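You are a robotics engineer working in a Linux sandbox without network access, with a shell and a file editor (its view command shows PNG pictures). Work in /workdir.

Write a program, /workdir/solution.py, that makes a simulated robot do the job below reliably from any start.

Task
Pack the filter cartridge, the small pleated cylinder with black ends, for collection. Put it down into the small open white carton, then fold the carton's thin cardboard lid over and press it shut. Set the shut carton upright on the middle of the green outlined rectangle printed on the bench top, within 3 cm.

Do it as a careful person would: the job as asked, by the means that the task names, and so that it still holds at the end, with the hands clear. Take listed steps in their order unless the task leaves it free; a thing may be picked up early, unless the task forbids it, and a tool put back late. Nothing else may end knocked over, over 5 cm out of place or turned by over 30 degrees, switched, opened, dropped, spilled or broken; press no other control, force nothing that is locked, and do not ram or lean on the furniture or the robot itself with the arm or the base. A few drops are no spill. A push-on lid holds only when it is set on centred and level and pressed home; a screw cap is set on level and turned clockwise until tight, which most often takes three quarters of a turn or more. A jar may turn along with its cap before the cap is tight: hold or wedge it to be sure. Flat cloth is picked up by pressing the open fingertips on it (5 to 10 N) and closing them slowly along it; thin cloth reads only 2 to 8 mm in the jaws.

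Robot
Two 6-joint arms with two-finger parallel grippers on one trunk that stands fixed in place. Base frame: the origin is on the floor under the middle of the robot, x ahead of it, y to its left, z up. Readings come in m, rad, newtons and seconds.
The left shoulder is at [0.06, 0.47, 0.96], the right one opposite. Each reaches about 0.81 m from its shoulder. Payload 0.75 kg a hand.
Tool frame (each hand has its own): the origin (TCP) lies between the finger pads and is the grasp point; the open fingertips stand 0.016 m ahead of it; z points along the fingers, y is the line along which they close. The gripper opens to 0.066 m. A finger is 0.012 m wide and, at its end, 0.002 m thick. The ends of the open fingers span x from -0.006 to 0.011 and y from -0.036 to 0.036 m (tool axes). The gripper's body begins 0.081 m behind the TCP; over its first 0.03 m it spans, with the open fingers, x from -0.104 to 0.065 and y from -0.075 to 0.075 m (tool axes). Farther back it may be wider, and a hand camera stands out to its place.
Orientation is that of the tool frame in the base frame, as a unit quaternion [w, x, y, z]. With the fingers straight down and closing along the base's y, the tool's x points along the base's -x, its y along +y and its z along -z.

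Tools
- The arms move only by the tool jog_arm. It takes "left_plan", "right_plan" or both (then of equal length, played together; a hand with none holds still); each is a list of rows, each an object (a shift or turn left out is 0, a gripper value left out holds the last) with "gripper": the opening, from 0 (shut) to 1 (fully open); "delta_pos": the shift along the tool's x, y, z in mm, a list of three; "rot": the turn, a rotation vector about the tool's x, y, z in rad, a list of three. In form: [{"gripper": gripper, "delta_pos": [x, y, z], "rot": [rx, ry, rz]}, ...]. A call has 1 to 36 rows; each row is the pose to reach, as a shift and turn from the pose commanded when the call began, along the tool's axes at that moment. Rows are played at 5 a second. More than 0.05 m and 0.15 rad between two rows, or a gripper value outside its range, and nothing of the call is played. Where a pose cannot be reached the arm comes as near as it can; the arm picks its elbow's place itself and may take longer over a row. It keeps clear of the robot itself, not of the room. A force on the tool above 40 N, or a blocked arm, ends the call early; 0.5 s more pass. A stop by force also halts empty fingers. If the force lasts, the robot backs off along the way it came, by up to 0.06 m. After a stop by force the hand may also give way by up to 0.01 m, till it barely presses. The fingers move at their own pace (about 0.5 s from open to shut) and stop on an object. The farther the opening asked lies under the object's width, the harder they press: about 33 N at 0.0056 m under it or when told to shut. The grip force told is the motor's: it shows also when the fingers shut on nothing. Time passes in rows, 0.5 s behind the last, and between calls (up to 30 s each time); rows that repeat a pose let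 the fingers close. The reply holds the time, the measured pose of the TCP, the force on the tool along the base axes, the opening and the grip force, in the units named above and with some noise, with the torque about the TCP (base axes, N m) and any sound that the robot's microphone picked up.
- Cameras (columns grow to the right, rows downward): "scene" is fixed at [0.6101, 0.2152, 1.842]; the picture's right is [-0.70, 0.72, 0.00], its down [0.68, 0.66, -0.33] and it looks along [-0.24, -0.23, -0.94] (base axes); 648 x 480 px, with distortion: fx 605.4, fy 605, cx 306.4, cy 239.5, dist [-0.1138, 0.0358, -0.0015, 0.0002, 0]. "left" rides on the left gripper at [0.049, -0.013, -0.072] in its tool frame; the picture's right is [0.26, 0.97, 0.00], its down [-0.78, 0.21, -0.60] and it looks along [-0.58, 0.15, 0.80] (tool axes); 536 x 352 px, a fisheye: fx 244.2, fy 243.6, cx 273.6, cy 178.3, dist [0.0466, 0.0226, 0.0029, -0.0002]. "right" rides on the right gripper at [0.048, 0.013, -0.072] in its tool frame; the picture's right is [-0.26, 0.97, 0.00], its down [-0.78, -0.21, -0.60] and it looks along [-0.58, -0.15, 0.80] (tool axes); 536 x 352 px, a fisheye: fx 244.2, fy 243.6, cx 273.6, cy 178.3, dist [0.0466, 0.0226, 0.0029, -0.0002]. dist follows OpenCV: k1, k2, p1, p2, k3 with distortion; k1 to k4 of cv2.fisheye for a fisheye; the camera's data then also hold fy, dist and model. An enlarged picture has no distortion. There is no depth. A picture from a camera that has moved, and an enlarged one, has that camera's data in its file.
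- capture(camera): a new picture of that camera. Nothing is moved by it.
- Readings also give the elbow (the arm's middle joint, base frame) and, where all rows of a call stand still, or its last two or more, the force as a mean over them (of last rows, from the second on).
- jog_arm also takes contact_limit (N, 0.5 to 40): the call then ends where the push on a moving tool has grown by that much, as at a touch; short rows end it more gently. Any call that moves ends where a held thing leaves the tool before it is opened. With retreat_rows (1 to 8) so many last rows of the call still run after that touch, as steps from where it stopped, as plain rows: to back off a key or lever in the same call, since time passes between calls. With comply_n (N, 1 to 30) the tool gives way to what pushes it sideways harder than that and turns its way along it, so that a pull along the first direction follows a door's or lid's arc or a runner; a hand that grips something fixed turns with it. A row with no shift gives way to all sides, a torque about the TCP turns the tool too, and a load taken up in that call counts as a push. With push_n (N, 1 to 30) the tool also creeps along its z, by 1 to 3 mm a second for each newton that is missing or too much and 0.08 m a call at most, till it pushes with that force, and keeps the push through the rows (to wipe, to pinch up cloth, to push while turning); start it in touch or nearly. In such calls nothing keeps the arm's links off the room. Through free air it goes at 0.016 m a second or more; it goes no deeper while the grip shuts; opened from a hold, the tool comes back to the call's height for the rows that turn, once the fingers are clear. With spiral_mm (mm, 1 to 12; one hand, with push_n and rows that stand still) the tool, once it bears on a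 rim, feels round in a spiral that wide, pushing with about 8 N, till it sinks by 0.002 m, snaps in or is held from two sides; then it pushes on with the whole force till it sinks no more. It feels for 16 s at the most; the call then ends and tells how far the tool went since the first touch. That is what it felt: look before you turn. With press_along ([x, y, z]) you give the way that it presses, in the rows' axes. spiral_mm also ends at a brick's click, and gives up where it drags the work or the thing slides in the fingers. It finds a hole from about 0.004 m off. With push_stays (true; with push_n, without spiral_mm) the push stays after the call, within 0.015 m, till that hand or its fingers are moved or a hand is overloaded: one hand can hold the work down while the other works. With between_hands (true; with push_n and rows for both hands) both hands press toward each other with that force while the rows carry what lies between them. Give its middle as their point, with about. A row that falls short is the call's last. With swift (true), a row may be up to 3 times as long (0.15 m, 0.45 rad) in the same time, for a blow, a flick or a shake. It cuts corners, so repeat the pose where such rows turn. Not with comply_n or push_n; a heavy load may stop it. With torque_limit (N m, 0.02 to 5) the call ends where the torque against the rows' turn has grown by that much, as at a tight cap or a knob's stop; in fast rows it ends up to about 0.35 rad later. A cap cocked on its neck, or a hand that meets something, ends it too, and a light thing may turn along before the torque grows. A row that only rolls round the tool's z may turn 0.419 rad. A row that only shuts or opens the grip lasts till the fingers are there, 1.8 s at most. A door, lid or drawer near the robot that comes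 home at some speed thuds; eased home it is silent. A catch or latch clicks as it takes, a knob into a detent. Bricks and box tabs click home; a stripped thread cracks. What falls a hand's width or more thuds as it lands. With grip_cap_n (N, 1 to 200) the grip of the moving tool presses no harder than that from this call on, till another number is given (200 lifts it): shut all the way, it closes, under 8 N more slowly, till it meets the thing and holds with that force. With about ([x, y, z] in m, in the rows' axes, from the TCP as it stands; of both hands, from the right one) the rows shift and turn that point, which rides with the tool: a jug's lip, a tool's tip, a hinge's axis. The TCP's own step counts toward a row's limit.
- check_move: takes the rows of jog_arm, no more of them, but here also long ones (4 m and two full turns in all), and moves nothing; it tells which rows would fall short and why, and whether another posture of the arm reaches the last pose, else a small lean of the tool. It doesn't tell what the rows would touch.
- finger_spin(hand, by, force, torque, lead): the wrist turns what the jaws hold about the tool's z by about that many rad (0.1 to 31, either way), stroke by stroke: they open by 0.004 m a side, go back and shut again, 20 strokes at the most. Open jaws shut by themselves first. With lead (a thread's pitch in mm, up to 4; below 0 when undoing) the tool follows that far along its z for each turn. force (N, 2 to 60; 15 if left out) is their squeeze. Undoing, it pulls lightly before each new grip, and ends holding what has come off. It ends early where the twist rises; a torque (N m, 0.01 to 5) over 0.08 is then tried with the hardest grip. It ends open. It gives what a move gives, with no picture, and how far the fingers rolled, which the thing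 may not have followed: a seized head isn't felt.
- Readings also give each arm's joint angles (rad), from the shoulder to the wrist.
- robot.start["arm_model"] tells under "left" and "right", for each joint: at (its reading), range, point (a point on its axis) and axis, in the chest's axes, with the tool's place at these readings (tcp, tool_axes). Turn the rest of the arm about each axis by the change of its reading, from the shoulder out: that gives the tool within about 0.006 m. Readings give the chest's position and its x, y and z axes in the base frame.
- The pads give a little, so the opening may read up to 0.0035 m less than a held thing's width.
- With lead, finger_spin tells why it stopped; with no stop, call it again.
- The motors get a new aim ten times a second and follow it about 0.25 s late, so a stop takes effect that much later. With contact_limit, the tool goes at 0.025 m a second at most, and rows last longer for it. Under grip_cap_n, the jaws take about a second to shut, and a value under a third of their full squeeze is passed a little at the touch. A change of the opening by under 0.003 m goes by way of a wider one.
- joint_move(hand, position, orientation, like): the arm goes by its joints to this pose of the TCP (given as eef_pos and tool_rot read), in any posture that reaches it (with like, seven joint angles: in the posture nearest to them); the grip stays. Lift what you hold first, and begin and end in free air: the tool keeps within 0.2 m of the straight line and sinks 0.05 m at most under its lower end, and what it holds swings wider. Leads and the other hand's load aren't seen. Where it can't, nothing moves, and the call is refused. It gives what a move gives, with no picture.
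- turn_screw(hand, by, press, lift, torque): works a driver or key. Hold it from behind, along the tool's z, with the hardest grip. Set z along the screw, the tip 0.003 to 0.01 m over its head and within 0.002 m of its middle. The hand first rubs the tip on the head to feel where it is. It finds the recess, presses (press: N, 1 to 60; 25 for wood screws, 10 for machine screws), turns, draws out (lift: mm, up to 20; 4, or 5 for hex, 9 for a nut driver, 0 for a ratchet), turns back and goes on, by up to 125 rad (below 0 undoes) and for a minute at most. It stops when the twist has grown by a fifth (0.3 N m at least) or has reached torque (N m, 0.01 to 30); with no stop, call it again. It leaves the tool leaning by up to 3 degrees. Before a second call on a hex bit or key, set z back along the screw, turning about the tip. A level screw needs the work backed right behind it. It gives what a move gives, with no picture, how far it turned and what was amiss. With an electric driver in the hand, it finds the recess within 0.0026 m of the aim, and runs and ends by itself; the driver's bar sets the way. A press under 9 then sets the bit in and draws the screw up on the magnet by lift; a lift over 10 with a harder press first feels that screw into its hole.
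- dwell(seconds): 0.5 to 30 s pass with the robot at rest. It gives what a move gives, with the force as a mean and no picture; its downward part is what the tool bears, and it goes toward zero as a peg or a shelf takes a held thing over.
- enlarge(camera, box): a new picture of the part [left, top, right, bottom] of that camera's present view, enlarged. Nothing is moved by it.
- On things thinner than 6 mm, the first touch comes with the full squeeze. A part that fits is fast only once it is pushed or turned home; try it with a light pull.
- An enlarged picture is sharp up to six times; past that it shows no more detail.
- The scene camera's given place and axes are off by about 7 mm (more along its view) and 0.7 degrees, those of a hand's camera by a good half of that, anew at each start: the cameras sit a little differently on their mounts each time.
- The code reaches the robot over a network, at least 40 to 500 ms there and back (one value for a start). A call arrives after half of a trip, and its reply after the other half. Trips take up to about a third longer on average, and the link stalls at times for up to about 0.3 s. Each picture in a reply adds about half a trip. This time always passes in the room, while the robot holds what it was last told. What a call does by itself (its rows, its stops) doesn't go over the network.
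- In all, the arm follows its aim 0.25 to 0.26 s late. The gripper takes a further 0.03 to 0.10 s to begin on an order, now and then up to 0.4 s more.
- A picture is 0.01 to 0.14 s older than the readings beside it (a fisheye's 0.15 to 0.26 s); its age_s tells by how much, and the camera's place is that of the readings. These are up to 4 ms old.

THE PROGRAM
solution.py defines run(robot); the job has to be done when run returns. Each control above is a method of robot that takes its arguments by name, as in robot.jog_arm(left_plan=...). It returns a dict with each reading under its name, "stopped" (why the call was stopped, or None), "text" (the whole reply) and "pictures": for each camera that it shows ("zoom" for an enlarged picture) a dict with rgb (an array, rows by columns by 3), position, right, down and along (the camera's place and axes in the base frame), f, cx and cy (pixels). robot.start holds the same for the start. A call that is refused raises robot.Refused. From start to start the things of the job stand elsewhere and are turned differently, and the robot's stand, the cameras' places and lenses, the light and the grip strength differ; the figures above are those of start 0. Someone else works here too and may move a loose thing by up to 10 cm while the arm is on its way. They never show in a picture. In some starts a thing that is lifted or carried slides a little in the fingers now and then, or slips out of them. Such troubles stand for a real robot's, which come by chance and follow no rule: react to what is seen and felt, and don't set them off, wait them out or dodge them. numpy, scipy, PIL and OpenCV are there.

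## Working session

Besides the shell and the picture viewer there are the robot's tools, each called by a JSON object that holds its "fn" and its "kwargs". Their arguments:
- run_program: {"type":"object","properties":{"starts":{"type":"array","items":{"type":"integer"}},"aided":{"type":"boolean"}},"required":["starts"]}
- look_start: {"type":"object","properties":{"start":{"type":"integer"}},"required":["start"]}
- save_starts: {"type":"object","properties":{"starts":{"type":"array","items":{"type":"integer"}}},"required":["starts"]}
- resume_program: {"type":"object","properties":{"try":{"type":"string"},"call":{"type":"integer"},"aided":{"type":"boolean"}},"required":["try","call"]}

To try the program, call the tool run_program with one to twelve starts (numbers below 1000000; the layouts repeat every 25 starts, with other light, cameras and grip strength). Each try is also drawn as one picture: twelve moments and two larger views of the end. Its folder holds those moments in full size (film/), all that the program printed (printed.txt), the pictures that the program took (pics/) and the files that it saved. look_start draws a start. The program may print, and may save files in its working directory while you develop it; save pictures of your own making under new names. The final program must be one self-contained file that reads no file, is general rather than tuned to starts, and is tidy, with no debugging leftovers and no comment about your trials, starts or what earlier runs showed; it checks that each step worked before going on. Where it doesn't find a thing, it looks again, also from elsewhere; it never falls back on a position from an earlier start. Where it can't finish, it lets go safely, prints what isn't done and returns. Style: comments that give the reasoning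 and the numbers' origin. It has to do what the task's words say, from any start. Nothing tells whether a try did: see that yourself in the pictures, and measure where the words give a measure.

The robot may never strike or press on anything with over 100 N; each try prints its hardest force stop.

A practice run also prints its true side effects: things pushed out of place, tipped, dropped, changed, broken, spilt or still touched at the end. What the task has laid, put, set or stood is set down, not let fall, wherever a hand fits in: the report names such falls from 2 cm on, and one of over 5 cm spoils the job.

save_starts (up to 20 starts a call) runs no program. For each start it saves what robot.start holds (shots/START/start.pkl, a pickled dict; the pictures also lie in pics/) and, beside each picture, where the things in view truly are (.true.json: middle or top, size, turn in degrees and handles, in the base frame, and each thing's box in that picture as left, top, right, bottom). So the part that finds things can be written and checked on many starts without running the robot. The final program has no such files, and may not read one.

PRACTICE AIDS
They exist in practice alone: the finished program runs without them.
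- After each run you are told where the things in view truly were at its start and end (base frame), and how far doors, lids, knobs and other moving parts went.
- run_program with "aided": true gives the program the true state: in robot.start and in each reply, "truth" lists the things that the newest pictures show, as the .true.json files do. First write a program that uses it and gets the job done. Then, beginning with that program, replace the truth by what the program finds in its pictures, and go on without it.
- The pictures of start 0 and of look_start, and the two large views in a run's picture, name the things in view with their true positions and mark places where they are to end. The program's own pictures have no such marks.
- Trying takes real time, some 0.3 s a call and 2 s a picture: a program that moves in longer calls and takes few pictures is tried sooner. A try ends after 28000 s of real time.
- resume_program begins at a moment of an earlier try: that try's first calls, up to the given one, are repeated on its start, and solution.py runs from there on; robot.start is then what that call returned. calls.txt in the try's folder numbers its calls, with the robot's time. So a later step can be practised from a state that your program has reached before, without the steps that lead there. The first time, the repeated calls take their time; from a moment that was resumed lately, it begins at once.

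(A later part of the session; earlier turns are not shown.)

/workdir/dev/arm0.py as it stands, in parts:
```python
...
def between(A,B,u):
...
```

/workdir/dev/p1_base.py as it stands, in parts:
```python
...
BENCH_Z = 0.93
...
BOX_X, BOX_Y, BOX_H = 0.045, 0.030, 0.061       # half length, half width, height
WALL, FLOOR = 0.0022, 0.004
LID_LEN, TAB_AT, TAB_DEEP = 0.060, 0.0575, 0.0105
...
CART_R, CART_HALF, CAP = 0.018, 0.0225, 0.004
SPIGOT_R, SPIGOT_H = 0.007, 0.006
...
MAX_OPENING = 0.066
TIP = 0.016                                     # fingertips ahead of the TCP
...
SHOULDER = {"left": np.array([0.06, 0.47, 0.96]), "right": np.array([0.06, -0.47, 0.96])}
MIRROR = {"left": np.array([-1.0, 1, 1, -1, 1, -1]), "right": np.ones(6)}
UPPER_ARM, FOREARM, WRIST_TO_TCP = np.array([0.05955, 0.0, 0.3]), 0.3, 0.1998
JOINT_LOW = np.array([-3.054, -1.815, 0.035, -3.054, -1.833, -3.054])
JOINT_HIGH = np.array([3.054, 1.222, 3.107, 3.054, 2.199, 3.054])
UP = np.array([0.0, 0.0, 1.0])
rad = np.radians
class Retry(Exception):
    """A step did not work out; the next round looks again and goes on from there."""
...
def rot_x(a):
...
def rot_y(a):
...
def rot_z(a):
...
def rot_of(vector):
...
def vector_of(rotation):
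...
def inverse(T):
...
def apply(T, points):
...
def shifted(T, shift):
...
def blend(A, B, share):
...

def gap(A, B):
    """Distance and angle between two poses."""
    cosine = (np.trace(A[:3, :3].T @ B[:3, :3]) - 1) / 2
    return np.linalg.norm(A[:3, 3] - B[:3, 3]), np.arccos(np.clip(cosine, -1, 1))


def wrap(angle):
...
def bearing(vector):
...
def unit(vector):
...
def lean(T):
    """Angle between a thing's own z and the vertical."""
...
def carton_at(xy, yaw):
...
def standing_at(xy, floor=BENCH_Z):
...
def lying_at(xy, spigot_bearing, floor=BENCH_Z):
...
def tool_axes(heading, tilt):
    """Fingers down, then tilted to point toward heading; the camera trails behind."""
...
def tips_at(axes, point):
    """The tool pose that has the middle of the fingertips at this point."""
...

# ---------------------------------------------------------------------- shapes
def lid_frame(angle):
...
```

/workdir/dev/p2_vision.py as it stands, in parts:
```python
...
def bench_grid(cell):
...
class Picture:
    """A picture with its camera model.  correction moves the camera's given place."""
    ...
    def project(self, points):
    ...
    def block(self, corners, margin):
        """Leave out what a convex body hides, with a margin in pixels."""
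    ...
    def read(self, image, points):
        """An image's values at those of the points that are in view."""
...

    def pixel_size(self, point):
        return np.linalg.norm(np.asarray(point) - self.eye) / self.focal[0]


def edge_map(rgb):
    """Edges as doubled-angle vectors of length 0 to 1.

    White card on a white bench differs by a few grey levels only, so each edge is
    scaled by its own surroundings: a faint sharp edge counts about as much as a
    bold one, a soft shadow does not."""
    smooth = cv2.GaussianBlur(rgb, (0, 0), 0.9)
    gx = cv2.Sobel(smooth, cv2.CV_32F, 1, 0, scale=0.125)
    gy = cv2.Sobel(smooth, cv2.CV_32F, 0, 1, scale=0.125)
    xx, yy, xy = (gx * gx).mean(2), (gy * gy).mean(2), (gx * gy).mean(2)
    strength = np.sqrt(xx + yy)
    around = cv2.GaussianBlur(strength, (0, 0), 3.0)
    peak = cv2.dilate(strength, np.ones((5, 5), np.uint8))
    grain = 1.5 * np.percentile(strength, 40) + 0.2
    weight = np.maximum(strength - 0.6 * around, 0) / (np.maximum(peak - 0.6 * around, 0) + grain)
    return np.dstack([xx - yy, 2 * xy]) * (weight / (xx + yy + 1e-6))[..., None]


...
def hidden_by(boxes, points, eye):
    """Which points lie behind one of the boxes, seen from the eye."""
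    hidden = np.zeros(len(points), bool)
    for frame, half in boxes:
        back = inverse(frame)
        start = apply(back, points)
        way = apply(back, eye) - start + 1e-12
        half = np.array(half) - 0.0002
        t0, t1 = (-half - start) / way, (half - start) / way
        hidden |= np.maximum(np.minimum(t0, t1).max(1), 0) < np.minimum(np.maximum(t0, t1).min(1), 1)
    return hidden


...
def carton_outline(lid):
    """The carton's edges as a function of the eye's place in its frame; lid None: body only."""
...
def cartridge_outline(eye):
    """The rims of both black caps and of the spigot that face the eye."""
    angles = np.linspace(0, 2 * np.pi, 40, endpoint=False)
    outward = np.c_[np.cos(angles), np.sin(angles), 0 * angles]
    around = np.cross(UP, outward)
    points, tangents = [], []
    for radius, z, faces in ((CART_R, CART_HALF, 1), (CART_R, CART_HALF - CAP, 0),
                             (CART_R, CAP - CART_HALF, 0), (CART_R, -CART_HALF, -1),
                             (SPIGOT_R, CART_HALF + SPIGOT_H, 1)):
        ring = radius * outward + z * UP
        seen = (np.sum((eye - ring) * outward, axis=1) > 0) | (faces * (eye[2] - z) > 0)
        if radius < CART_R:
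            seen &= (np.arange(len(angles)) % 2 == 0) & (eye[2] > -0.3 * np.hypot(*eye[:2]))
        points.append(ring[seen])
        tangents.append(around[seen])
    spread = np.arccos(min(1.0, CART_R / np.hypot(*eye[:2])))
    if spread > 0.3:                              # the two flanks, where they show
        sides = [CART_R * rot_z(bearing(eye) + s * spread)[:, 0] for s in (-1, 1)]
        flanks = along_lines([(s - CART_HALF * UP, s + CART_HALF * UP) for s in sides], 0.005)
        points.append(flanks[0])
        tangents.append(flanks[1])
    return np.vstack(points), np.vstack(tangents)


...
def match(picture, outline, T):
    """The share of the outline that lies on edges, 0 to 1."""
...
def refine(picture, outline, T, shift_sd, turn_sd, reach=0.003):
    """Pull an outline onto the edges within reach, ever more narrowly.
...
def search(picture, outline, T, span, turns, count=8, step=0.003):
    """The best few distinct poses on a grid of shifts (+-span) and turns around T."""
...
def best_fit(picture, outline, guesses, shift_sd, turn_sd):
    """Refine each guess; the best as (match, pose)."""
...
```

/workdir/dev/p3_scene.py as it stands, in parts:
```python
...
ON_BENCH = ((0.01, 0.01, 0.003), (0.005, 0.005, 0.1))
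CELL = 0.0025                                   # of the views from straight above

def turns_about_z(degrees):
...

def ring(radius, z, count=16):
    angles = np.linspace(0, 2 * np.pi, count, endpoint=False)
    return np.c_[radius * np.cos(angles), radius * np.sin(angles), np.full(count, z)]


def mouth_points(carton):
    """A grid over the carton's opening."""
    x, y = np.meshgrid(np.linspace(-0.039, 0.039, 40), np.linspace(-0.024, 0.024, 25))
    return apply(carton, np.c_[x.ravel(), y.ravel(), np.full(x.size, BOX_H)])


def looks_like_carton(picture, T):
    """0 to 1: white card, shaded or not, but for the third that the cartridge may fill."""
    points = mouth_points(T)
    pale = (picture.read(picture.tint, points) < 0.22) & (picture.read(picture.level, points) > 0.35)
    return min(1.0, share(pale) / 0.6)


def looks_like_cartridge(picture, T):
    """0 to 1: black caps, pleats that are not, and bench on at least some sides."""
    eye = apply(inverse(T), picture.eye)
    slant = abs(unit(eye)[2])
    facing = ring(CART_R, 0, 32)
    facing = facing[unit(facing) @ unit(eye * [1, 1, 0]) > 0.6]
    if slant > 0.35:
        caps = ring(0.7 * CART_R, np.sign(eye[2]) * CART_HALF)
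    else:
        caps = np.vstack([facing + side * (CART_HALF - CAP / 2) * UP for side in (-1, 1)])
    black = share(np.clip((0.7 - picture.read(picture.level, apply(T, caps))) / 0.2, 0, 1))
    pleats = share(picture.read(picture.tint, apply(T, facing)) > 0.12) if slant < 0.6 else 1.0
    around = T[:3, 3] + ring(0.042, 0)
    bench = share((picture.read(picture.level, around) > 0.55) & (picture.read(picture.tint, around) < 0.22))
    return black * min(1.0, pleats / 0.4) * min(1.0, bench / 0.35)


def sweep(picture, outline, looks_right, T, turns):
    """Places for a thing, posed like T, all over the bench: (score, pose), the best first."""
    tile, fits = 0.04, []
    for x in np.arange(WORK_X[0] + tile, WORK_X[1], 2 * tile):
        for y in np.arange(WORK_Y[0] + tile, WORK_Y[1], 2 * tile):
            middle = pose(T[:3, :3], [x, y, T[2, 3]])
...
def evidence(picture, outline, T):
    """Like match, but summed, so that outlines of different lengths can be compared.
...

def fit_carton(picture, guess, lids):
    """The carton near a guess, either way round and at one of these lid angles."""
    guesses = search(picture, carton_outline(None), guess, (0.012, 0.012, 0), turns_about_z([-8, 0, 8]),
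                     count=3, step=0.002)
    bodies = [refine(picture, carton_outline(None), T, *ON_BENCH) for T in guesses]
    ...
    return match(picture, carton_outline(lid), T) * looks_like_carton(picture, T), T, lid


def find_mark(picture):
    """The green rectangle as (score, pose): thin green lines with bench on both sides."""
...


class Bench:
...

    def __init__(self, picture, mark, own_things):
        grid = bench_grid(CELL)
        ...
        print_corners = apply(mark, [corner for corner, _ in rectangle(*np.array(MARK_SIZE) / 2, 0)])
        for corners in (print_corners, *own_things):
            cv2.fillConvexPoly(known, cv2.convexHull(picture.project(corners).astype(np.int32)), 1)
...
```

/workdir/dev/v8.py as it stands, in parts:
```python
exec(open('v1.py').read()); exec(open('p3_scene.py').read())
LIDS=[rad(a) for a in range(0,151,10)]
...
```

View /workdir/pics/a.png

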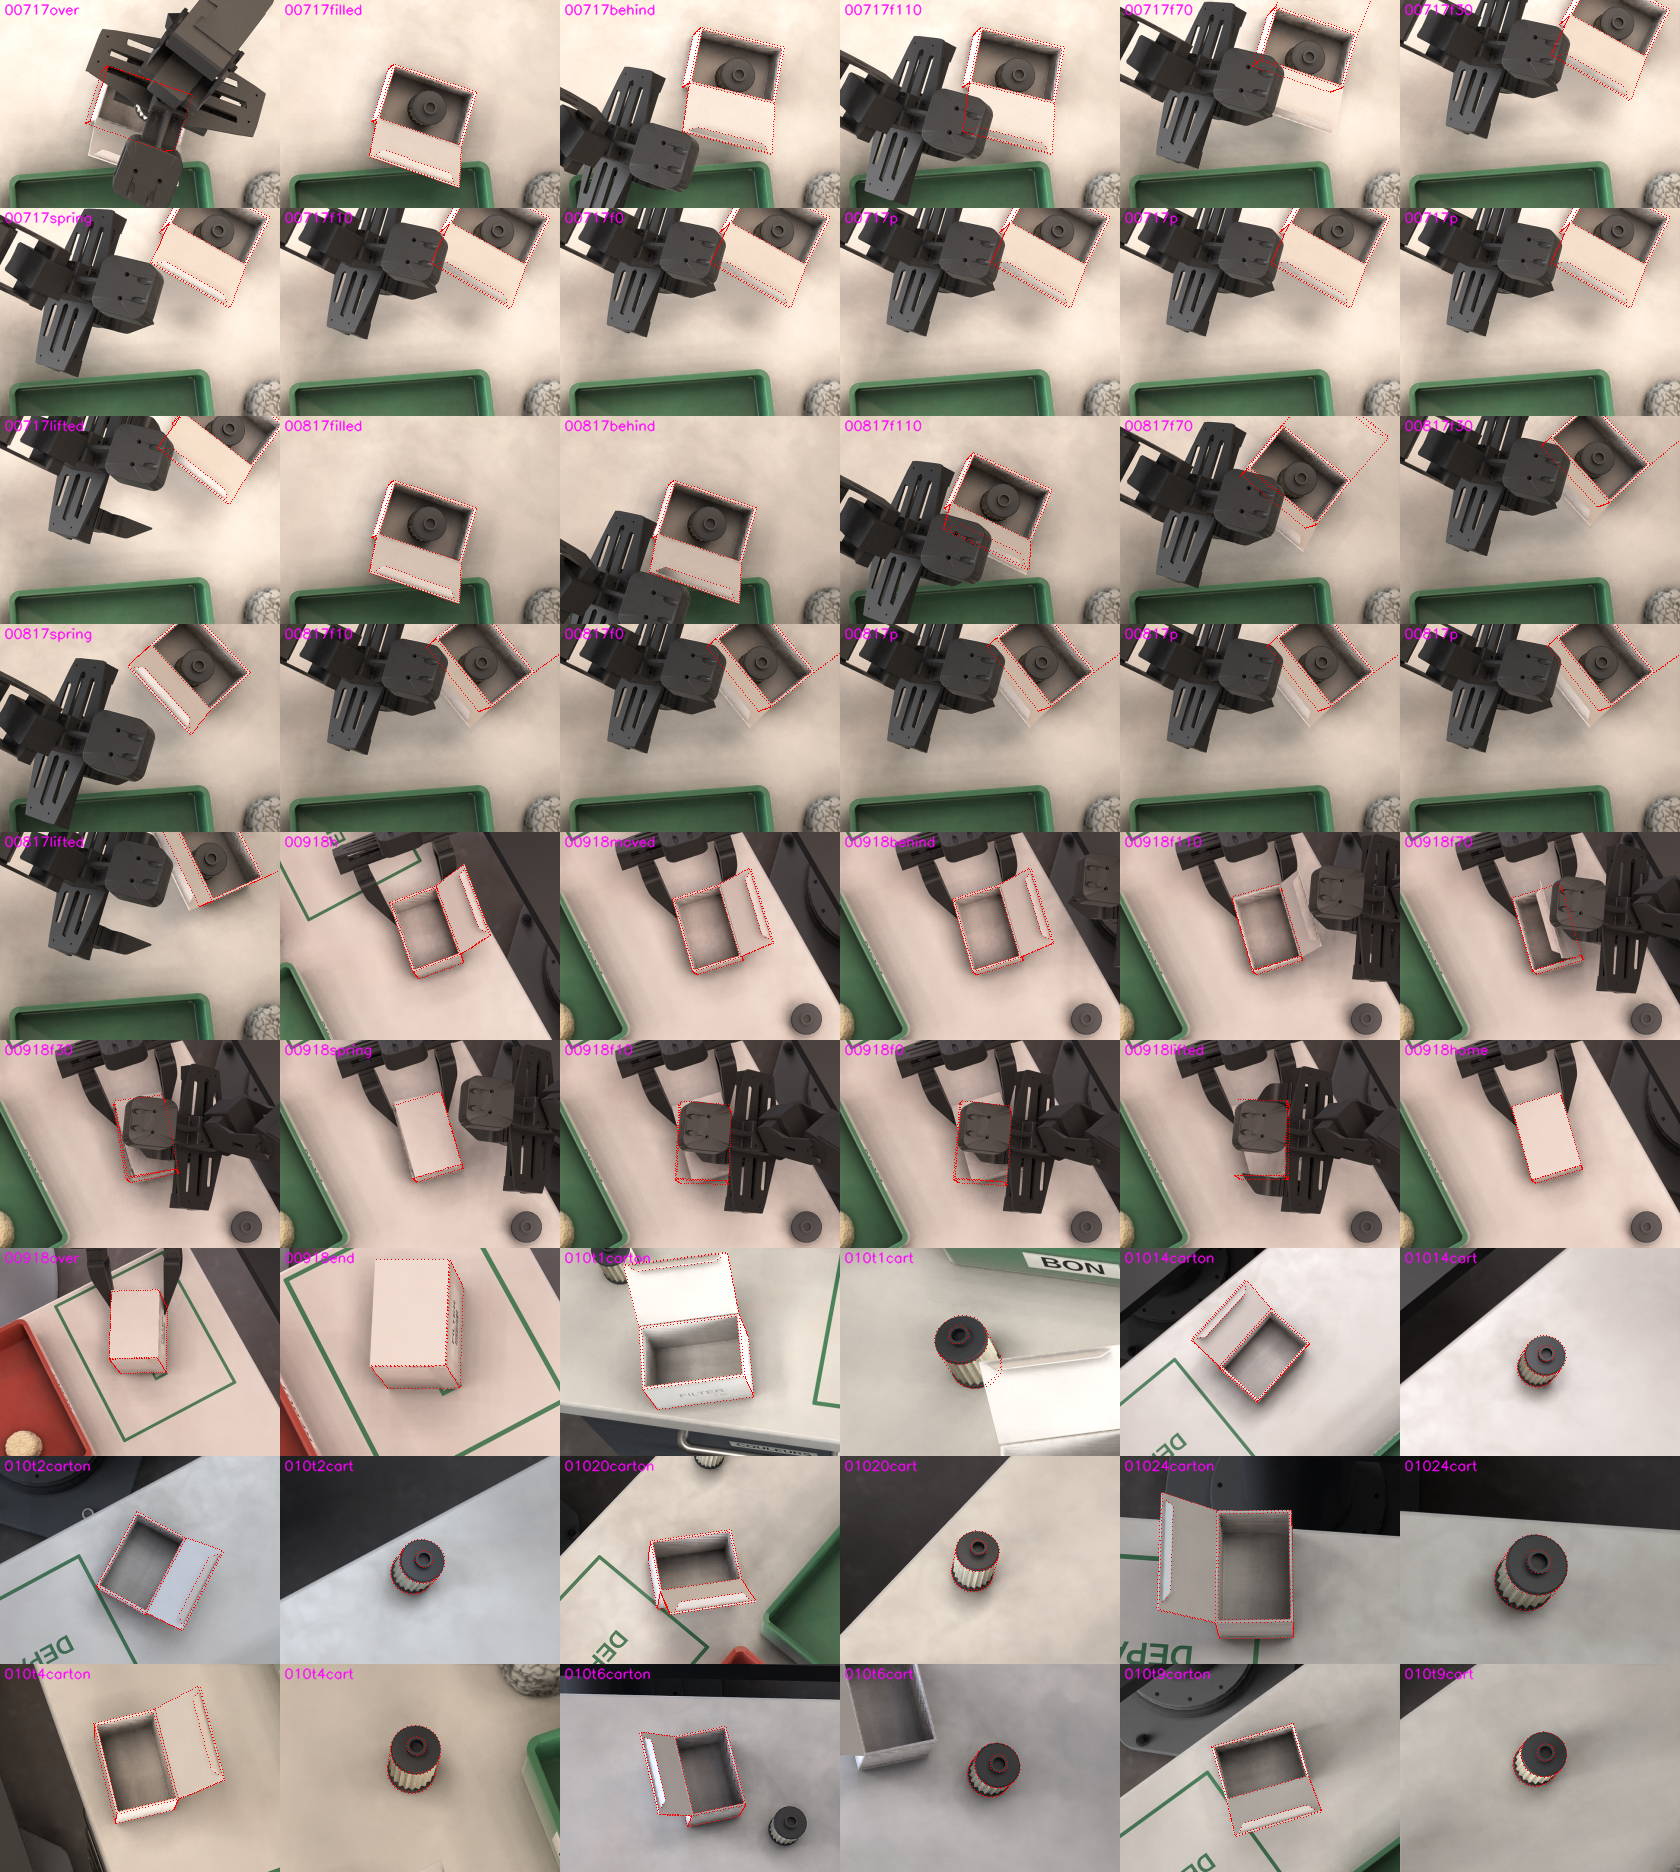

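```bash
cd /workdir/dev; python - <<'E'
s=open('p1_base.py').read()
i=s.index('# ---------------------------------------------------------------------- shapes')
s=s[:i]+'''def ring(radius, z, count=16):
    angles = np.linspace(0, 2 * np.pi, count, endpoint=False)
    return np.c_[radius * np.cos(angles), radius * np.sin(angles), np.full(count, z)]


def box_points(low, high, spacing=1.0):
    """A lattice that fills a box; with the default spacing, just its corners."""
    axes = [np.linspace(a, b, int(np.ceil((b - a) / spacing)) + 1) for a, b in zip(low, high)]
    return np.stack(np.meshgrid(*axes), -1).reshape(-1, 3)


def box_distance(points, low, high):
    return np.maximum(low - points, points - high).max(axis=-1)


# ---------------------------------------------------------------------- shapes
def lid_frame(lid):
    """The lid, open by so many degrees: origin on the hinge, -y to the free edge, z outward."""
    return pose(rot_x(-rad(lid)), [0, BOX_Y + 0.0005, BOX_H + 0.001])


def carton_boxes(lid):
    """Floor, walls, lid and tab as (pose in the carton frame, half sizes)."""
    level, w, h = np.eye(3), WALL / 2, BOX_H / 2
    boxes = [(pose(level, [0, 0, FLOOR / 2]), (BOX_X, BOX_Y, FLOOR / 2))]
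    for side in (-1, 1):
        boxes.append((pose(level, [side * (BOX_X - w), 0, h]), (w, BOX_Y, h)))
        boxes.append((pose(level, [0, side * (BOX_Y - w), h]), (BOX_X, w, h)))
    if lid is not None:
        hinge = lid_frame(lid)
        boxes.append((hinge @ pose(level, [0, -LID_LEN / 2, 0]), (BOX_X, LID_LEN / 2, 0.001)))
        boxes.append((hinge @ pose(level, [0, -TAB_AT, -TAB_DEEP / 2]), (0.036, 0.0007, TAB_DEEP / 2)))
    return [(frame, np.array(half)) for frame, half in boxes]


# A finger is a wedge.  Its cross-sections in the tool frame: z, x from, x to, thickness.
FINGER = np.array([(-0.081, -0.02, 0.022, 0.021), (-0.056, -0.029, 0.031, 0.021),
                   (-0.039, -0.024, 0.028, 0.021), (-0.004, -0.009, 0.014, 0.011),
                   (TIP, -0.002, 0.009, 0.003)])
# The rest of the hand, as boxes in the tool frame: finger rail, wrist, the bracket
# that stands out along -x and the hand camera on its stalk along +x.
HAND_BOXES = np.array([[(-0.025, -0.075, -0.111), (0.025, 0.075, -0.081)],
                       [(-0.035, -0.035, -0.22), (0.035, 0.035, -0.111)],
                       [(-0.104, -0.028, -0.14), (-0.035, 0.028, -0.085)],
                       [(0.03, -0.026, -0.1), (0.067, 0.026, -0.068)]])
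BODY_POINTS = np.vstack([box_points(low, high, 0.03) for low, high in HAND_BOXES])


def finger_corners(side, opening, sections=FINGER):
    return np.array([[x, side * (opening / 2 + y), z]
                     for z, x0, x1, thick in sections for x in (x0, x1) for y in (0, thick)])


def hand_points(opening):
    return np.vstack([BODY_POINTS, finger_corners(-1, opening), finger_corners(1, opening)])


def distance_to_hand(points, opening):
    """How far points, given in the tool frame, are from the hand; below 0 inside it."""
    x, y, z = np.moveaxis(points, -1, 0)
    x0, x1, thick = (np.interp(z, FINGER[:, 0], column) for column in FINGER.T[1:])
    y = np.abs(y) - opening / 2
    fingers = np.max([x0 - x, x - x1, -y, y - thick, z - TIP, FINGER[0, 0] - z], axis=0)
    return np.min([fingers] + [box_distance(points, *box) for box in HAND_BOXES], axis=0)


# ------------------------------------------------------------------ kinematics
def forward(hand, q):
    waist = rot_z(q[0])
    forearm = waist @ rot_y(q[1] + q[2])
    axes = forearm @ rot_z(q[3]) @ rot_y(q[4]) @ rot_z(q[5])
    return pose(axes, SHOULDER[hand] + waist @ rot_y(q[1]) @ UPPER_ARM
                + FOREARM * forearm[:, 2] + WRIST_TO_TCP * axes[:, 2])


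def wrist_of(hand, T):
    return T[..., :3, 3] - WRIST_TO_TCP * T[..., :3, 2] - SHOULDER[hand]


def joints_for(hand, T):
    """Joint angles for one pose or many, elbow up; beyond its reach the arm is stretched."""
    x, y, z = np.moveaxis(wrist_of(hand, T), -1, 0)
    upper, crook = np.linalg.norm(UPPER_ARM), np.arctan2(UPPER_ARM[0], UPPER_ARM[2])
    span = np.clip(np.sqrt(x * x + y * y + z * z), 0.1, upper + FOREARM - 0.002)
    waist = np.arctan2(y, x)
    rise = np.arctan2(np.hypot(x, y), z) - np.arccos((upper ** 2 + span ** 2 - FOREARM ** 2) / (2 * upper * span))
    bend = np.arccos((span ** 2 - upper ** 2 - FOREARM ** 2) / (2 * upper * FOREARM))
    back = Rotation.from_euler("ZY", np.stack([waist, rise + bend], -1).reshape(-1, 2)).inv().as_matrix()
    rest = back.reshape(T[..., :3, :3].shape) @ T[..., :3, :3]
    return np.stack([waist, rise - crook, bend + crook, np.arctan2(rest[..., 1, 2], rest[..., 0, 2]),
                     np.arccos(np.clip(rest[..., 2, 2], -1, 1)),
                     np.arctan2(rest[..., 2, 1], -rest[..., 2, 0])], -1)


def strain(hand, T):
    """0 for poses that suit the arm, more near its limits, infinite beyond them.

    The limits: a nearly straight arm, a nearly straight wrist and the joints' ends."""
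    q = joints_for(hand, T)
    room = np.stack([(MAX_SPAN - np.linalg.norm(wrist_of(hand, T), axis=-1)) / 0.04,
                     (q[..., 4] - 0.22) / 0.25,
                     (np.minimum(q - JOINT_LOW, JOINT_HIGH - q).min(axis=-1) - 0.1) / 0.3])
    return np.where(room.min(axis=0) < 0, np.inf, np.sum(np.maximum(1 - room, 0) ** 2, axis=0))


def drawn_in(hand, T):
    """The pose, moved level toward the shoulder as far as it takes to be in easy reach."""
    wrist = wrist_of(hand, T)
    excess = np.hypot(*wrist[:2]) - np.sqrt((MAX_SPAN - 0.005) ** 2 - wrist[2] ** 2)
    return shifted(T, -max(excess, 0) * unit(wrist * [1, 1, 0]))


def raised(q):
    """The arm swung up about its shoulder, which lifts the hand by some 0.12 m."""
    return q - [0, 0.22, 0, 0, 0, 0]


'''
s=s.replace('''JOINT_LOW =''','''MAX_SPAN = 0.585                                # shoulder to wrist; 0.02 is left for aiming
JOINT_LOW =''',1)
s=s.replace('''def gap(A, B):''','''def between(poses, step, turn):
    """A chain of poses filled in with steps of at most this shift and turn, less the first."""
    chain = []
    for A, B in zip(poses[:-1], poses[1:]):
        distance, angle = gap(A, B)
        count = max(1, int(np.ceil(max(distance / step, angle / turn))))
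        chain += [blend(A, B, (i + 1) / count) for i in range(count)]
    return np.array(chain)


def gap(A, B):''')
open('p1_base.py','w').write(s)
s=open('p2_vision.py').read()
s=s.replace("half = np.array(half) - 0.0002","half = half - 0.0002")
s=s.replace('''    angles = np.linspace(0, 2 * np.pi, 40, endpoint=False)
    outward = np.c_[np.cos(angles), np.sin(angles), 0 * angles]
''','''    outward = ring(1, 0, 40)
''').replace("        ring = radius * outward + z * UP\n        seen = (np.sum((eye - ring) * outward","        rim = radius * outward + z * UP\n        seen = (np.sum((eye - rim) * outward").replace("np.arange(len(angles))","np.arange(len(rim))").replace("points.append(ring[seen])","points.append(rim[seen])")
s=s.replace('''    def pixel_size(self''','''    def keep_only(self, corners):
        """Leave out all but what shows through this convex window."""
        window = np.zeros_like(self.blocked)
        cv2.fillConvexPoly(window, cv2.convexHull(self.project(corners).astype(np.int32)), 1)
        self.blocked[window == 0] = 1
        self.edges[window == 0] = 0

    def pixel_size(self''')
s=s.replace('''def edge_map(rgb):''','''class View:
    """What one camera shows at present: the whole picture, and enlargements on request.

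    in_front lists the corners of convex bodies that are known to hide part of it."""

    def __init__(self, robot, camera, correction=np.eye(4), in_front=()):
        self.robot, self.camera, self.correction, self.in_front = robot, camera, correction, list(in_front)
        self.data = robot.capture(camera=camera)["pictures"][camera]
        self.whole = self.prepared(self.data)

    def prepared(self, data):
        picture = Picture(data, self.correction)
        for corners in self.in_front:
            picture.block(corners, 0.002 / picture.pixel_size(corners.mean(axis=0)))
        return picture

    def close_up(self, points, margin):
        """Enlarged, and exposed afresh, around these points with a margin in metres."""
        pixels = self.whole.project(points)
        margin = margin / self.whole.pixel_size(points.mean(axis=0))
        low = np.clip(pixels.min(axis=0) - margin, 0, self.whole.size - 40)
        high = np.clip(pixels.max(axis=0) + margin, low + 40, self.whole.size)
        reply = self.robot.enlarge(camera=self.camera, box=[int(v) for v in (*low, *high)])
        return self.prepared(reply["pictures"]["zoom"])


def edge_map(rgb):''')
open('p2_vision.py','w').write(s)

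s=open('p3_scene.py').read()
i=s.index('def ring('); j=s.index('def mouth_points')
s=s[:i]+'''class Carton:
    name, least_match = "carton", 0.42
    body = np.array([(-BOX_X, -BOX_Y, 0), (BOX_X, BOX_Y, BOX_H)])

    def __init__(self, T, lid):
        self.pose, self.lid, self.outline = T, lid, carton_outline(lid)
        parts = [apply(T @ frame, box_points(-half, half, 0.008)) for frame, half in carton_boxes(lid)]
        self.points = np.vstack(parts[1:])
        self.convex_parts = [np.vstack(parts[:5]), np.vstack(parts[5:])]


class Cartridge:
    name, least_match = "cartridge", 0.4
    body = np.array([(-CART_R, -CART_R, -CART_HALF), (CART_R, CART_R, CART_HALF + SPIGOT_H)])

    def __init__(self, T):
        self.pose, self.outline, self.standing = T, cartridge_outline, lean(T) < 0.7
        rims = [ring(CART_R, z) for z in np.linspace(-CART_HALF, CART_HALF, 5)]
        self.points = apply(T, np.vstack(rims + [ring(SPIGOT_R, CART_HALF + SPIGOT_H, 6)]))
        self.convex_parts = [self.points]


'''+s[j:]
s=s.replace('''def mouth_points(carton):
    """A grid over the carton's opening."""
    x, y = np.meshgrid(np.linspace(-0.039, 0.039, 40), np.linspace(-0.024, 0.024, 25))
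    return apply(carton, np.c_[x.ravel(), y.ravel(), np.full(x.size, BOX_H)])
''','''def mouth_points(T):
    """A lattice over the opening of a carton, just within its rim."""
    return apply(T, box_points((-0.041, -0.026, BOX_H), (0.041, 0.026, BOX_H), 0.004))
''')
s=s.replace('''    """0 to 1: white card, shaded or not, but for the third that the cartridge may fill."""''','''    """0 to 1: colourless, and mostly not black, though the inside is in deep shade."""''').replace("picture.read(picture.level, points) > 0.35","picture.read(picture.level, points) > 0.2")
i=s.index('def fit_carton'); j=s.index('def find_mark')
s=s[:i]+'''def fit_lid(picture, poses, lids, leeway):
    """Of these carton poses and lid angles the pair that explains most, as (match, Carton)."""
    def explains(option):
        return evidence(picture, carton_outline(option[1]), option[0])
    options = sorted(((T, lid) for T in poses for lid in lids), key=explains)[-4:]
    T, lid = max(((refine(picture, carton_outline(lid), T, *leeway), lid) for T, lid in options), key=explains)
    return match(picture, carton_outline(lid), T), Carton(T, lid)


def fit_carton(view, guess):
    """The carton near a guess, either way round and with its lid at any angle."""
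    picture = view.close_up(guess[:3, 3] + ring(0.08, BOX_H), 0.03)
    body = carton_outline(None)
    guesses = search(picture, body, guess, (0.016, 0.016, 0), turns_about_z([-8, 0, 8]), count=3, step=0.002)
    poses = [refine(picture, body, T, *ON_BENCH) @ pose(rot_z(turn), 0) for T in guesses for turn in (0, np.pi)]
    score, carton = fit_lid(picture, poses, LID_ANGLES, ON_BENCH)
    T = carton_at(carton.pose[:2, 3], bearing(carton.pose[:3, 0]))
    return score * looks_like_carton(picture, T), Carton(T, carton.lid)


def fit_cartridge(picture, middle, span, floor):
    """The cartridge, standing or lying, near a point: (match, Cartridge)."""
    guesses = search(picture, cartridge_outline, standing_at(middle, floor), (span, span, 0), [0 * UP],
                     count=4, step=0.002)
    for turns in (np.arange(0, 180, 12), np.arange(180, 360, 12)):
        guesses += search(picture, cartridge_outline, lying_at(middle, 0, floor), (span, span, 0),
                          turns_about_z(turns), count=3, step=0.002)
    score, T = best_fit(picture, cartridge_outline, guesses, *ON_BENCH)
    upright = lean(T) < 0.7
    return score, Cartridge(standing_at(T[:2, 3], floor) if upright else lying_at(T[:2, 3], bearing(T[:3, 2]), floor))


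def best_of(fits, sure, least):
    """The first fit that leaves no doubt, else the best one if it will do, else None."""
    best = (least, None)
    for fit in fits:
        best = max(best, fit, key=lambda entry: entry[0])
        if best[0] > sure:
            break
    return best[1]


def find_carton(view, expected):
    """True fits score 0.6 and more; corners of other things up to 0.45."""
    def fits():
        if expected is not None:
            yield fit_carton(view, expected)
        for _, guess in sweep(view.whole, carton_outline(None), looks_like_carton, carton_at((0, 0), 0),
                              turns_about_z(np.arange(0, 180, 9)))[:4]:
            yield fit_carton(view, guess)
    return best_of(fits(), 0.58, 0.47)


def find_inside(view, carton):
    """The cartridge in the open carton, by the edges that show through its mouth."""
    picture = view.close_up(mouth_points(carton.pose), 0.01)
    picture.keep_only(mouth_points(carton.pose))
    score, cartridge = fit_cartridge(picture, carton.pose[:2, 3], 0.026, BENCH_Z + FLOOR)
    return cartridge if score > 0.33 else None


def find_cartridge(view, carton, expected):
    """The cartridge on the bench.  True fits score 0.5 and more; others up to 0.35."""
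    def fit(guess):
        picture = view.close_up(guess[:3, 3] + ring(0.03, 0), 0.03)
        for corners in carton.convex_parts:
            if np.linalg.norm(corners.mean(axis=0) - picture.eye) < np.linalg.norm(guess[:3, 3] - picture.eye):
                picture.block(corners, 3)
        score, cartridge = fit_cartridge(picture, guess[:2, 3], 0.016, BENCH_Z)
        return score * looks_like_cartridge(picture, cartridge.pose), cartridge

    def fits():
        if expected is not None:
            yield fit(expected)
        for T, turns in ((standing_at((0, 0)), [0]), (lying_at((0, 0), 0), np.arange(0, 180, 15))):
            for _, guess in sweep(view.whole, cartridge_outline, looks_like_cartridge, T, turns_about_z(turns))[:3]:
                if box_distance(apply(inverse(carton.pose), guess[:3, 3]), *carton.body) > 0.005:
                    yield fit(guess)
    return best_of(fits(), 0.52, 0.42)


'''+s[j:]
s=s.replace("CELL = 0.0025 ","LID_ANGLES = range(0, 151, 5)                   # degrees\nCELL = 0.0025 ")
s=s.replace("def __init__(self, picture, mark, own_things):","def __init__(self, picture, mark, things):").replace("for corners in (print_corners, *own_things):","for corners in (print_corners, *(thing.points for thing in things)):")
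s+='''
    def spots(self, room):
        """Places for a thing that needs this much room around its middle."""
        grid = bench_grid(0.02).reshape(-1, 3)
        return grid[(self.at(self.to_edge, grid) > room - 0.02) & (self.at(self.to_things, grid) > room)]


'''
open('p3_scene.py','w').write(s)
E
cat > p4_arm.py <<'E'
# -------------------------------------------------------------------- the arms
class Arm:
    """One arm, steered in the frame of the scene camera's findings.

    The true tool pose is the one read, turned by twist about the TCP and moved by
    shift; both are renewed whenever the hand's camera sees a known thing."""

    # A joint comes to rest SAG below its command and FRICTION short of it (rad),
    # as measured on free moves.  The commands allow for both.
    SAG = np.array([0, 20, 4, 0, 6, 0]) / 1000
    FRICTION = np.array([3.5, 17, 10, 5, 4, 5]) / 1000

    def __init__(self, robot, hand):
        self.robot, self.hand = robot, hand
        self.twist, self.shift = np.eye(3), np.zeros(3)
        self.lens, self.lens_match = np.eye(4), 0.0     # where the camera truly sits on the hand
        self.sag, self.way = self.SAG, np.zeros(6)      # way: each joint's last direction
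        self.hold = None                                # set while the fingers are at a thing
        self.clicked = self.parked = self.low = False
        self.note(robot.start)
        self.aim, self.command = self.q, self.reading

    def note(self, reply):
        angles = np.array(reply[f"{self.hand}_joint angles"])[[0, 1, 3, 4, 5, 6]] * MIRROR[self.hand]
        self.reading = pose(forward(self.hand, angles)[:3, :3], reply[f"{self.hand}_eef_pos"])
        self.q, self.opening = joints_for(self.hand, self.reading), reply[f"{self.hand}_opening"]
        self.clicked |= any(line.startswith("heard") and "click" in line for line in reply["text"].splitlines())
        if reply["stopped"]:
            self.aim, self.way = self.q, np.zeros(6)
            self.command = forward(self.hand, self.compensated())
            raise Retry(f"the {self.hand} arm was stopped: {reply['stopped']}")

    def to_world(self, T):
        return pose(self.twist @ T[:3, :3], T[:3, 3] + self.shift)

    def from_world(self, T):
        return pose(self.twist.T @ T[:3, :3], T[:3, 3] - self.shift)

    @property
    def pose(self):
        return self.to_world(self.reading)

    @property
    def goal(self):
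        return self.to_world(forward(self.hand, self.aim))

    def compensated(self):
        return self.aim - self.sag + self.FRICTION * self.way

    def play(self, commands, gripper=None, **options):
        """Send tool poses as rows, filled in to keep within a row's and a call's limits."""
        commands = between([self.command, *commands], 0.04, 0.13)
        for first in range(0, len(commands), 36):
            part = commands[first:first + 36]
            rows = [{"delta_pos": (1000 * step[:3, 3]).tolist(), "rot": vector_of(step[:3, :3]).tolist()}
                    for step in inverse(self.command) @ part]
            if gripper is not None:
                rows[0]["gripper"] = gripper
            reply = self.robot.jog_arm(**{f"{self.hand}_plan": rows}, **options)
            self.command = part[-1]
            self.note(reply)

    def follow(self, angles):
        commands = []
        for q in angles:
            self.way, self.aim = np.clip(self.way + (q - self.aim) / 0.002, -1, 1), q
            commands.append(forward(self.hand, self.compensated()))
        self.play(commands)

    def go(self, *poses, step=0.015):
        """Through these poses in straight lines, by this step every 0.2 s."""
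        angles = joints_for(self.hand, between([forward(self.hand, self.aim), *map(self.from_world, poses)],
                                               step, 0.1))
        if np.abs(np.diff([self.aim, *angles], axis=0)).max() > 1.5:
            raise Retry(f"the {self.hand} wrist would have to flip on the way")
        self.follow(angles)

    def settle(self, tolerance=0.002):
        """In free air: work off what is left between aim and reading."""
        for _ in range(3):
            if gap(self.pose, self.goal)[0] < tolerance:
                return
            error, before = self.aim - self.q, self.compensated()
            off = np.abs(error) > np.array([1.2, 1.5, 2, 5, 4, 8]) / 1000
            short = off & (error * self.way > 0)
            # A joint that fell short is asked for more; one that overshot is eased back.
            self.sag = self.sag - 0.6 * error * short
            self.way = np.where(off, np.sign(error) * np.where(short, 1, 0.8), self.way)
            self.play([forward(self.hand, before + part * (self.compensated() - before)) for part in (0.5, 0.8, 1)])

    def grip(self, opening, force=25):
        self.play([self.command] * 2, gripper=min(1.0, opening / MAX_OPENING), grip_cap_n=force)

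    def swing(self, q):
        """A long move by the joints, high above the bench."""
        before = self.aim, self.way, self.sag
        self.aim, self.way, self.sag = q, np.sign(q - self.q), self.SAG
        angles = self.compensated()
        T = forward(self.hand, angles)
        x, y, z, w = Rotation.from_matrix(T[:3, :3]).as_quat()
        try:
            reply = self.robot.joint_move(hand=self.hand, position=T[:3, 3].tolist(), orientation=[w, x, y, z],
                                          like=np.insert(angles * MIRROR[self.hand], 2, 0).tolist())
        except self.robot.Refused as refusal:
            self.aim, self.way, self.sag = before
            raise Retry(f"the {self.hand} arm cannot swing there: {refusal}") from refusal
        self.command = T
        self.note(reply)

    def come_to(self, T):
        """From the parking place to a pose over the bench, by way of one well above it."""
        q = joints_for(self.hand, self.from_world(T))
        self.parked = False
        self.swing(raised(q))
        self.low = True
        self.follow(np.linspace(raised(q), q, 7)[1:])

    def park(self):
        """Let go, back out, rise and wait straight ahead of the shoulder, out of the view."""
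        if self.hold is not None:
            self.grip(self.hold.opening)
            self.go(self.hold.clear_of(self.goal), step=0.008)
            self.hold = None
        if self.low:
            self.follow(np.linspace(self.aim, raised(self.aim), 7)[1:])
            self.low = False
        if not self.parked:
            self.swing(joints_for(self.hand, pose(tool_axes(0, 0), SHOULDER[self.hand] + [0.24, 0, 0.2])))
            self.parked, self.twist = True, np.eye(3)
        if self.opening < MAX_OPENING - 0.002:
            self.grip(MAX_OPENING)

    def convex_parts(self):
        """The outer half of each finger, as the cameras see it."""
        return [apply(self.pose, finger_corners(side, self.opening, sections))
                for side in (-1, 1) for sections in (FINGER[2:], FINGER[1:3])]

    def view(self, in_front=()):
        """A picture from the hand's camera, once the arm is at rest."""
        self.note(self.robot.dwell(seconds=0.5))
        if self.lens_match < 0.75 and self.opening > MAX_OPENING - 0.002:
            self.find_lens()
        return View(self.robot, self.hand, self.pose @ self.lens @ inverse(self.reading),
                    [*self.convex_parts(), *in_front])

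    def find_lens(self):
        """The camera sits some millimetres off its given place; the fingertips tell how."""
        picture = View(self.robot, self.hand).whole
        guesses = search(picture, fingers_outline, self.reading, (0.013,) * 3, [0 * UP], count=6, step=0.0012)
        score, fingers = best_fit(picture, fingers_outline, guesses, 0.003, rad(0.3))
        if score > max(self.lens_match, 0.5):
            self.lens, self.lens_match = inverse(fingers) @ self.reading, score

    def aim_at(self, thing, span, view=None):
        """Find a thing within span of its place with the hand's camera, and so the hand itself."""
        picture = (view or self.view()).close_up(thing.points, span)
        turns = turns_about_z([-5, 0, 5] if span > 0.015 else [0])
        leeway = (0.02, rad(5)) if span > 0.015 else (0.005, rad(2))
        guesses = search(picture, thing.outline, thing.pose, (span, span, 0.6 * span), turns, step=span / 10)
        score, found = best_fit(picture, thing.outline, guesses, *leeway)
        true = thing.pose @ inverse(found) @ self.pose
        distance, angle = gap(true, self.reading)
        # Scene camera and readings together are off by 0.03 m and 6 degrees at most.
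        if score < thing.least_match or distance > 0.04 or angle > rad(9):
            raise Retry(f"the {self.hand} hand does not find the {thing.name} where it was")
        self.twist, self.shift = true[:3, :3] @ self.reading[:3, :3].T, true[:3, 3] - self.reading[:3, 3]


E
cat > p5_plan.py <<'E'
# -------------------------------------------------------------------- planning
THINGS_HEIGHT = 0.055           # taken for all that is on the bench map: the trays are 0.05
MARGIN = 0.012                  # kept from other things wherever it can be
LOW, HIGH = 0.016, 0.076        # carrying heights: just off the bench, and over a carton's rim
YAWS = rad(np.arange(0, 360, 15))
NO_POINTS = np.empty((0, 3))


class Hold:
    """One way for a hand to take a thing: the tool's pose and the way in and out."""

    def __init__(self, hand, heading, tilt, tips, opening, width, back=0.0, up=0.03, cost=0.0):
        self.hand, self.opening, self.width, self.back, self.up, self.cost = hand, opening, width, back, up, cost
        self.pose = tips_at(tool_axes(heading, tilt), tips)
        self.near = self.clear_of(self.pose)
        # The first look is taken from farther off and steeply enough to see the thing's top.
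        axes = tool_axes(heading, np.clip(tilt, -rad(35), rad(35)))
        self.look = drawn_in(hand, tips_at(axes, apply(self.near, TIP * UP) - 0.075 * axes[:, 2]))

    def clear_of(self, T):
        """The pose from which the fingers go in to T, and to which they come out."""
        return shifted(T, self.up * UP - self.back * unit(T[:3, 2] * [1, 1, 0]))


def clamps(hand, T):
    """Across the carton's width from one end, flat enough to pass under the open lid."""
    return [Hold(hand, bearing(T[:3, 0]) + turn, rad(58), apply(T, [-0.024 * np.cos(turn), 0, 0.03]),
                 MAX_OPENING, 2 * BOX_Y, back=0.033, up=0.006, cost=0.4) for turn in (0, np.pi)]


def carton_holds(hand, carton):
    T, yaw = carton.pose, bearing(carton.pose[:3, 0])
    holds = clamps(hand, T)
    for turn in (0, np.pi):
        for tilt in rad([-45, -30, -15, 0, 15, 30, 45]):
            if carton.lid < 30:
                holds.append(Hold(hand, yaw + turn, tilt, apply(T, [0, 0, 0.034]), MAX_OPENING, 2 * BOX_Y, up=0.04))
                continue
            # The open carton is pinched by its front wall or an end wall, 0.017 below the rim.
            walls = [(0, x, -BOX_Y + WALL / 2) for x in (0, -0.012, 0.012, -0.026, 0.026)]
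            walls += [(np.pi / 2, end * (BOX_X - WALL / 2), y) for end in (-1, 1) for y in (0, -0.008, 0.008)]
            holds += [Hold(hand, yaw + turn + along, tilt, apply(T, [x, y, 0.044]), 0.024, WALL, up=0.032,
                           cost=4 * np.hypot(x, y) + 0.15 * abs(tilt)) for along, x, y in walls]
    return holds


def cartridge_holds(hand, cartridge):
    T = cartridge.pose
    if cartridge.standing:
        # By its upper half, so that the fingers' thin ends are all that enters the carton.
        return [Hold(hand, heading, tilt, T[:3, 3] + 0.0205 * UP + tool_axes(heading, tilt) @ [-0.003, 0, TIP],
                     MAX_OPENING, 2 * CART_R, up=0.038, cost=0.2 * abs(tilt))
                for heading in YAWS for tilt in rad([-45, -30, -15, -8, 0, 10, 20, 30, 45])]
    # Taken aslant, a lying cartridge can be turned upright by tilting the other way.
    return [Hold(hand, bearing(T[:3, 2]) + turn, tilt, T[:3, 3] + tool_axes(bearing(T[:3, 2]) + turn, tilt)[:, 2] * 0.008,
                 MAX_OPENING, 2 * CART_R, up=0.04)
            for turn in (0, np.pi) for tilt in rad([-55, -45, -35, -15, 0, 15, 35, 45, 55])]


def in_tool_frames(poses, points):
    return (points - poses[:, None, :3, 3]) @ poses[:, :3, :3]


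def from_frames(poses, points):
    return points @ np.swapaxes(poses[:, :3, :3], 1, 2) + poses[:, None, :3, 3]


def room_from(points, poses, opening):
    """The least distance between these points and a hand at any of these poses."""
    return distance_to_hand(in_tool_frames(np.array(poses), points), opening).min(initial=1.0)


def room_over(bench, points):
    return np.maximum(points[..., 2] - BENCH_Z - THINGS_HEIGHT, bench.at(bench.to_things, points) - 0.003).min()


def hand_room(bench, others, poses, opening):
    """The room that a hand has at these poses: from the map, from other points, from the bench."""
    points = from_frames(np.array(poses), hand_points(opening))
    if points[..., 2].min() < BENCH_Z + 0.005:
        return -1.0
    return min(room_over(bench, points), room_from(others, poses, opening))


def load_room(bench, others, poses, thing):
    """The same for a carried thing at these poses of its own."""
    return min(room_over(bench, from_frames(poses, box_points(*thing.body, 0.03))),
               box_distance(in_tool_frames(poses, others), *thing.body).min(initial=1.0))


def unbroken(hand, poses):
    """Whether the arm can run through these closely spaced poses."""
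    return np.isfinite(strain(hand, poses)).all() and np.abs(np.diff(joints_for(hand, poses), axis=0)).max() < 0.9


def usable(holds, bench, own, others):
    """The holds that the arms reach without touching anything, with strain added to their cost."""
    kept = []
    for hold in holds:
        effort = strain(hold.hand, np.array([hold.pose, hold.near])).max()
        if np.isinf(effort):
            continue
        approach = between([hold.look, hold.look, hold.near], 0.03, 0.2)
        entry = between([hold.near, hold.near, hold.pose], 0.012, 0.2)
        if not unbroken(hold.hand, approach) or room_from(own, entry, hold.opening) < 0.0015:
            continue
        # Before the first look the hand may be 0.02 m off, so it needs more room there.
        room = min(hand_room(bench, others, entry, hold.opening),
                   hand_room(bench, np.vstack([own, others]), approach[:1], MAX_OPENING) - 0.012,
                   hand_room(bench, others, approach, hold.opening))
        if room > 0.002 and room_from(own, approach, hold.opening) > 0.0015:
            hold.cost += effort + max(0, 1 - room / (1.5 * MARGIN))
            kept.append(hold)
    return kept


def routes(start, goal, heights, around):
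    """Ways to carry a thing from one pose to another, as closely spaced poses of the thing.

    It is lifted, turned about the vertical either way round (and about its own y, to
    stand it up) and taken straight there, or round the other thing."""
    turn = wrap(bearing(goal[:3, 1]) - bearing(start[:3, 1]))
    tip = vector_of(start[:3, :3].T @ rot_z(-turn) @ goal[:3, :3])
    a, b = start[:3, 3], goal[:3, 3]
    detours = [] if around is None else list(around * [1, 1, 0] + ring(0.105, a[2], 8))
    detours.sort(key=lambda via: np.linalg.norm(via - a) + np.linalg.norm(via - b))
    for spin in (turn, turn - np.copysign(2 * np.pi, turn)):
        for via, turned in [((a + b) / 2, 0.5), (b, 0.0), *((via, 0.6) for via in detours[:5])]:
            knots = np.array([(*a + heights[0] * UP, 0), (*via + heights[0] * UP, turned),
                              (*via + heights[1] * UP, turned), (*b + heights[1] * UP, 1)])
            steps = np.diff(knots, axis=0)
            marks = np.cumsum([0, *np.maximum(np.linalg.norm(steps[:, :3], axis=1) / 0.02,
                                              steps[:, 3] * (abs(spin) + np.linalg.norm(tip)) / 0.2) + 1e-6])
            at = np.union1d(marks, np.arange(0, marks[-1]))
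            chain = np.array([np.interp(at, marks, column) for column in knots.T]).T
            yield np.array([pose(rot_z(part * spin) @ start[:3, :3] @ rot_of(part * tip), place)
                            for *place, part in chain])


def plan_carry(bench, thing, holds, goals, costs, other, into=False):
    """The cheapest (hold, route, goal) that takes a thing to one of these goals, or None.

    With into, the goals lie within the other thing, which is the carton."""
    if not holds or not len(goals):
        return None
    others = NO_POINTS if other is None else other.points
    around = None if other is None else other.pose[:3, 3]
    grips = [inverse(thing.pose) @ hold.pose for hold in holds]
    lifted = goals + pose(np.eye(3), (HIGH if into else 0.035) * UP) - np.eye(4)
    table = []
    for hold, grip in zip(holds, grips):
        roll = np.abs(joints_for(hold.hand, goals @ grip) - joints_for(hold.hand, hold.pose))[:, 3:].sum(axis=1)
        table.append(costs + hold.cost + 0.08 * roll
                     + np.maximum(strain(hold.hand, goals @ grip), strain(hold.hand, lifted @ grip)))
    table, pairs = np.array(table), []
    for h, g in zip(*np.unravel_index(np.argsort(table, axis=None), table.shape)):
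        if np.isinf(table[h, g]) or len(pairs) == 400:
            break
        hold, end = holds[h], goals[g] @ grips[h]
        leaving = [end, shifted(end, 0.06 * UP) if into else hold.clear_of(end)]
        if hand_room(bench, others, leaving, RELEASE if into else hold.opening) > (0.003 if into else MARGIN):
            pairs.append((hold, grips[h], goals[g]))
    # The best pairs are much alike, so a spread of the later ones is tried too.
    pairs = pairs[:12] + pairs[12::14]
    clearance = LOW if thing.name == "carton" or thing.standing else 2 * LOW
    for heights in ((clearance, HIGH if into else clearance), (HIGH, HIGH)):
        for hold, grip, goal in pairs:
            for route in routes(thing.pose, goal, heights, around):
                if not unbroken(hold.hand, route @ grip):
                    continue
                rooms = [min(hand_room(bench, others, part @ grip, hold.width), load_room(bench, others, part, thing))
                         for part in (route[:1], route)]
                if rooms[1] >= min(MARGIN, rooms[0] - 0.001):
                    return hold, route, goal
    return None


# ------------------------------------------------------ where the carton should stand
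RELEASE = 0.044                 # opening that frees the cartridge and still fits in the carton
FOLD_STYLES = ((-112, 45), (-125, 45), (-100, 45), (-112, 55), (-125, 55))


def fold_pose(style, lid, off=0.0):
    """The shut left fingers on the lid's outside, 0.05 from the hinge, in the carton frame.

    Wide open, the lid's edge rides on the fingers' flank, so the tips keep farther off."""
    off += np.interp(lid, [0, 50, 90, 130, 150], [0.003, 0.004, 0.005, 0.012, 0.015])
    return tips_at(tool_axes(*rad(style)), apply(lid_frame(lid), [0.003, -0.05, off]))


def fold_path(style, lid):
    """Poses in the carton frame: to look from, 0.03 short of the lid, and along its arc."""
    lid = max(lid, 45)
    short = shifted(fold_pose(style, lid), 0.03 * lid_frame(min(lid, 90))[:3, 2])
    arc = [fold_pose(style, angle) for angle in np.linspace(lid, 0, 1 + int(lid / 6))]
    return np.array([shifted(short, -0.06 * short[:3, 2]), short, *arc])


def plan_fold(bench, carton):
    """The right hand's clamp and the left hand's path for the carton where it is, or None."""
    holds = usable(clamps("right", carton.pose)[:1], bench, carton.points, NO_POINTS)
    if not holds:
        return None
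    holder = apply(holds[0].pose, hand_points(holds[0].width))
    options = []
    for rank, style in enumerate(FOLD_STYLES):
        path = carton.pose @ fold_path(style, carton.lid)
        if unbroken("left", path) and hand_room(bench, holder, path, 0) > MARGIN:
            options.append((strain("left", path).max() + 0.1 * rank, path))
    return (holds[0], min(options, key=lambda option: option[0])[1]) if options else None


def fold_costs(bench, poses, lid):
    """How well each of these carton poses would suit the folding."""
    clamp = clamps("right", np.eye(4))[0]
    right = np.max([strain("right", poses @ T) for T in (clamp.pose, clamp.near)], axis=0)
    left = np.min([np.max([strain("left", poses @ T) for T in fold_path(style, lid)[[0, 1, -16, -1]]], axis=0)
                   for style in FOLD_STYLES[:2]], axis=0)
    # The right hand's camera hangs low behind the clamped end.
    behind = bench.at(bench.to_things, from_frames(poses, np.array([[-0.09, 0, 0], [-0.15, 0, 0]]))).min(axis=1)
    return np.where(behind > 0.05, right + left, np.inf)


def pack_costs(poses, lid, cartridge, holds):
    """The same for putting the cartridge in, with one of these holds on it."""
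    inside = Carton(np.eye(4), lid).points
    costs, cheapest = np.full(len(poses), np.inf), {}
    for hold in sorted(holds, key=lambda hold: -hold.cost):
        cheapest[hold.hand, round(hold.pose[2, 0], 2)] = hold
    for hold in cheapest.values():
        grip = pose(rot_z(-bearing(hold.pose[:3, 1])), -0 * UP) @ shifted(hold.pose, -cartridge.pose[:3, 3])
        for yaw in YAWS:
            put = pose(rot_z(yaw), (FLOOR + CART_HALF) * UP) @ grip
            if room_from(inside, [put, shifted(put, 0.06 * UP)], RELEASE) > 0.004:
                costs = np.minimum(costs, hold.cost + strain(hold.hand, poses @ shifted(put, HIGH * UP)))
    # Carton and lid must leave the hand room to fetch the cartridge.
    apart = np.linalg.norm(from_frames(poses, np.array([[0, 0, 0], [0, 0.04, 0]]))[..., :2]
                           - cartridge.pose[:2, 3], axis=2).min(axis=1)
    return np.where(apart > 0.11, costs + 10 * np.maximum(0.14 - apart, 0), np.inf)


E
```

```text
(no output)
```

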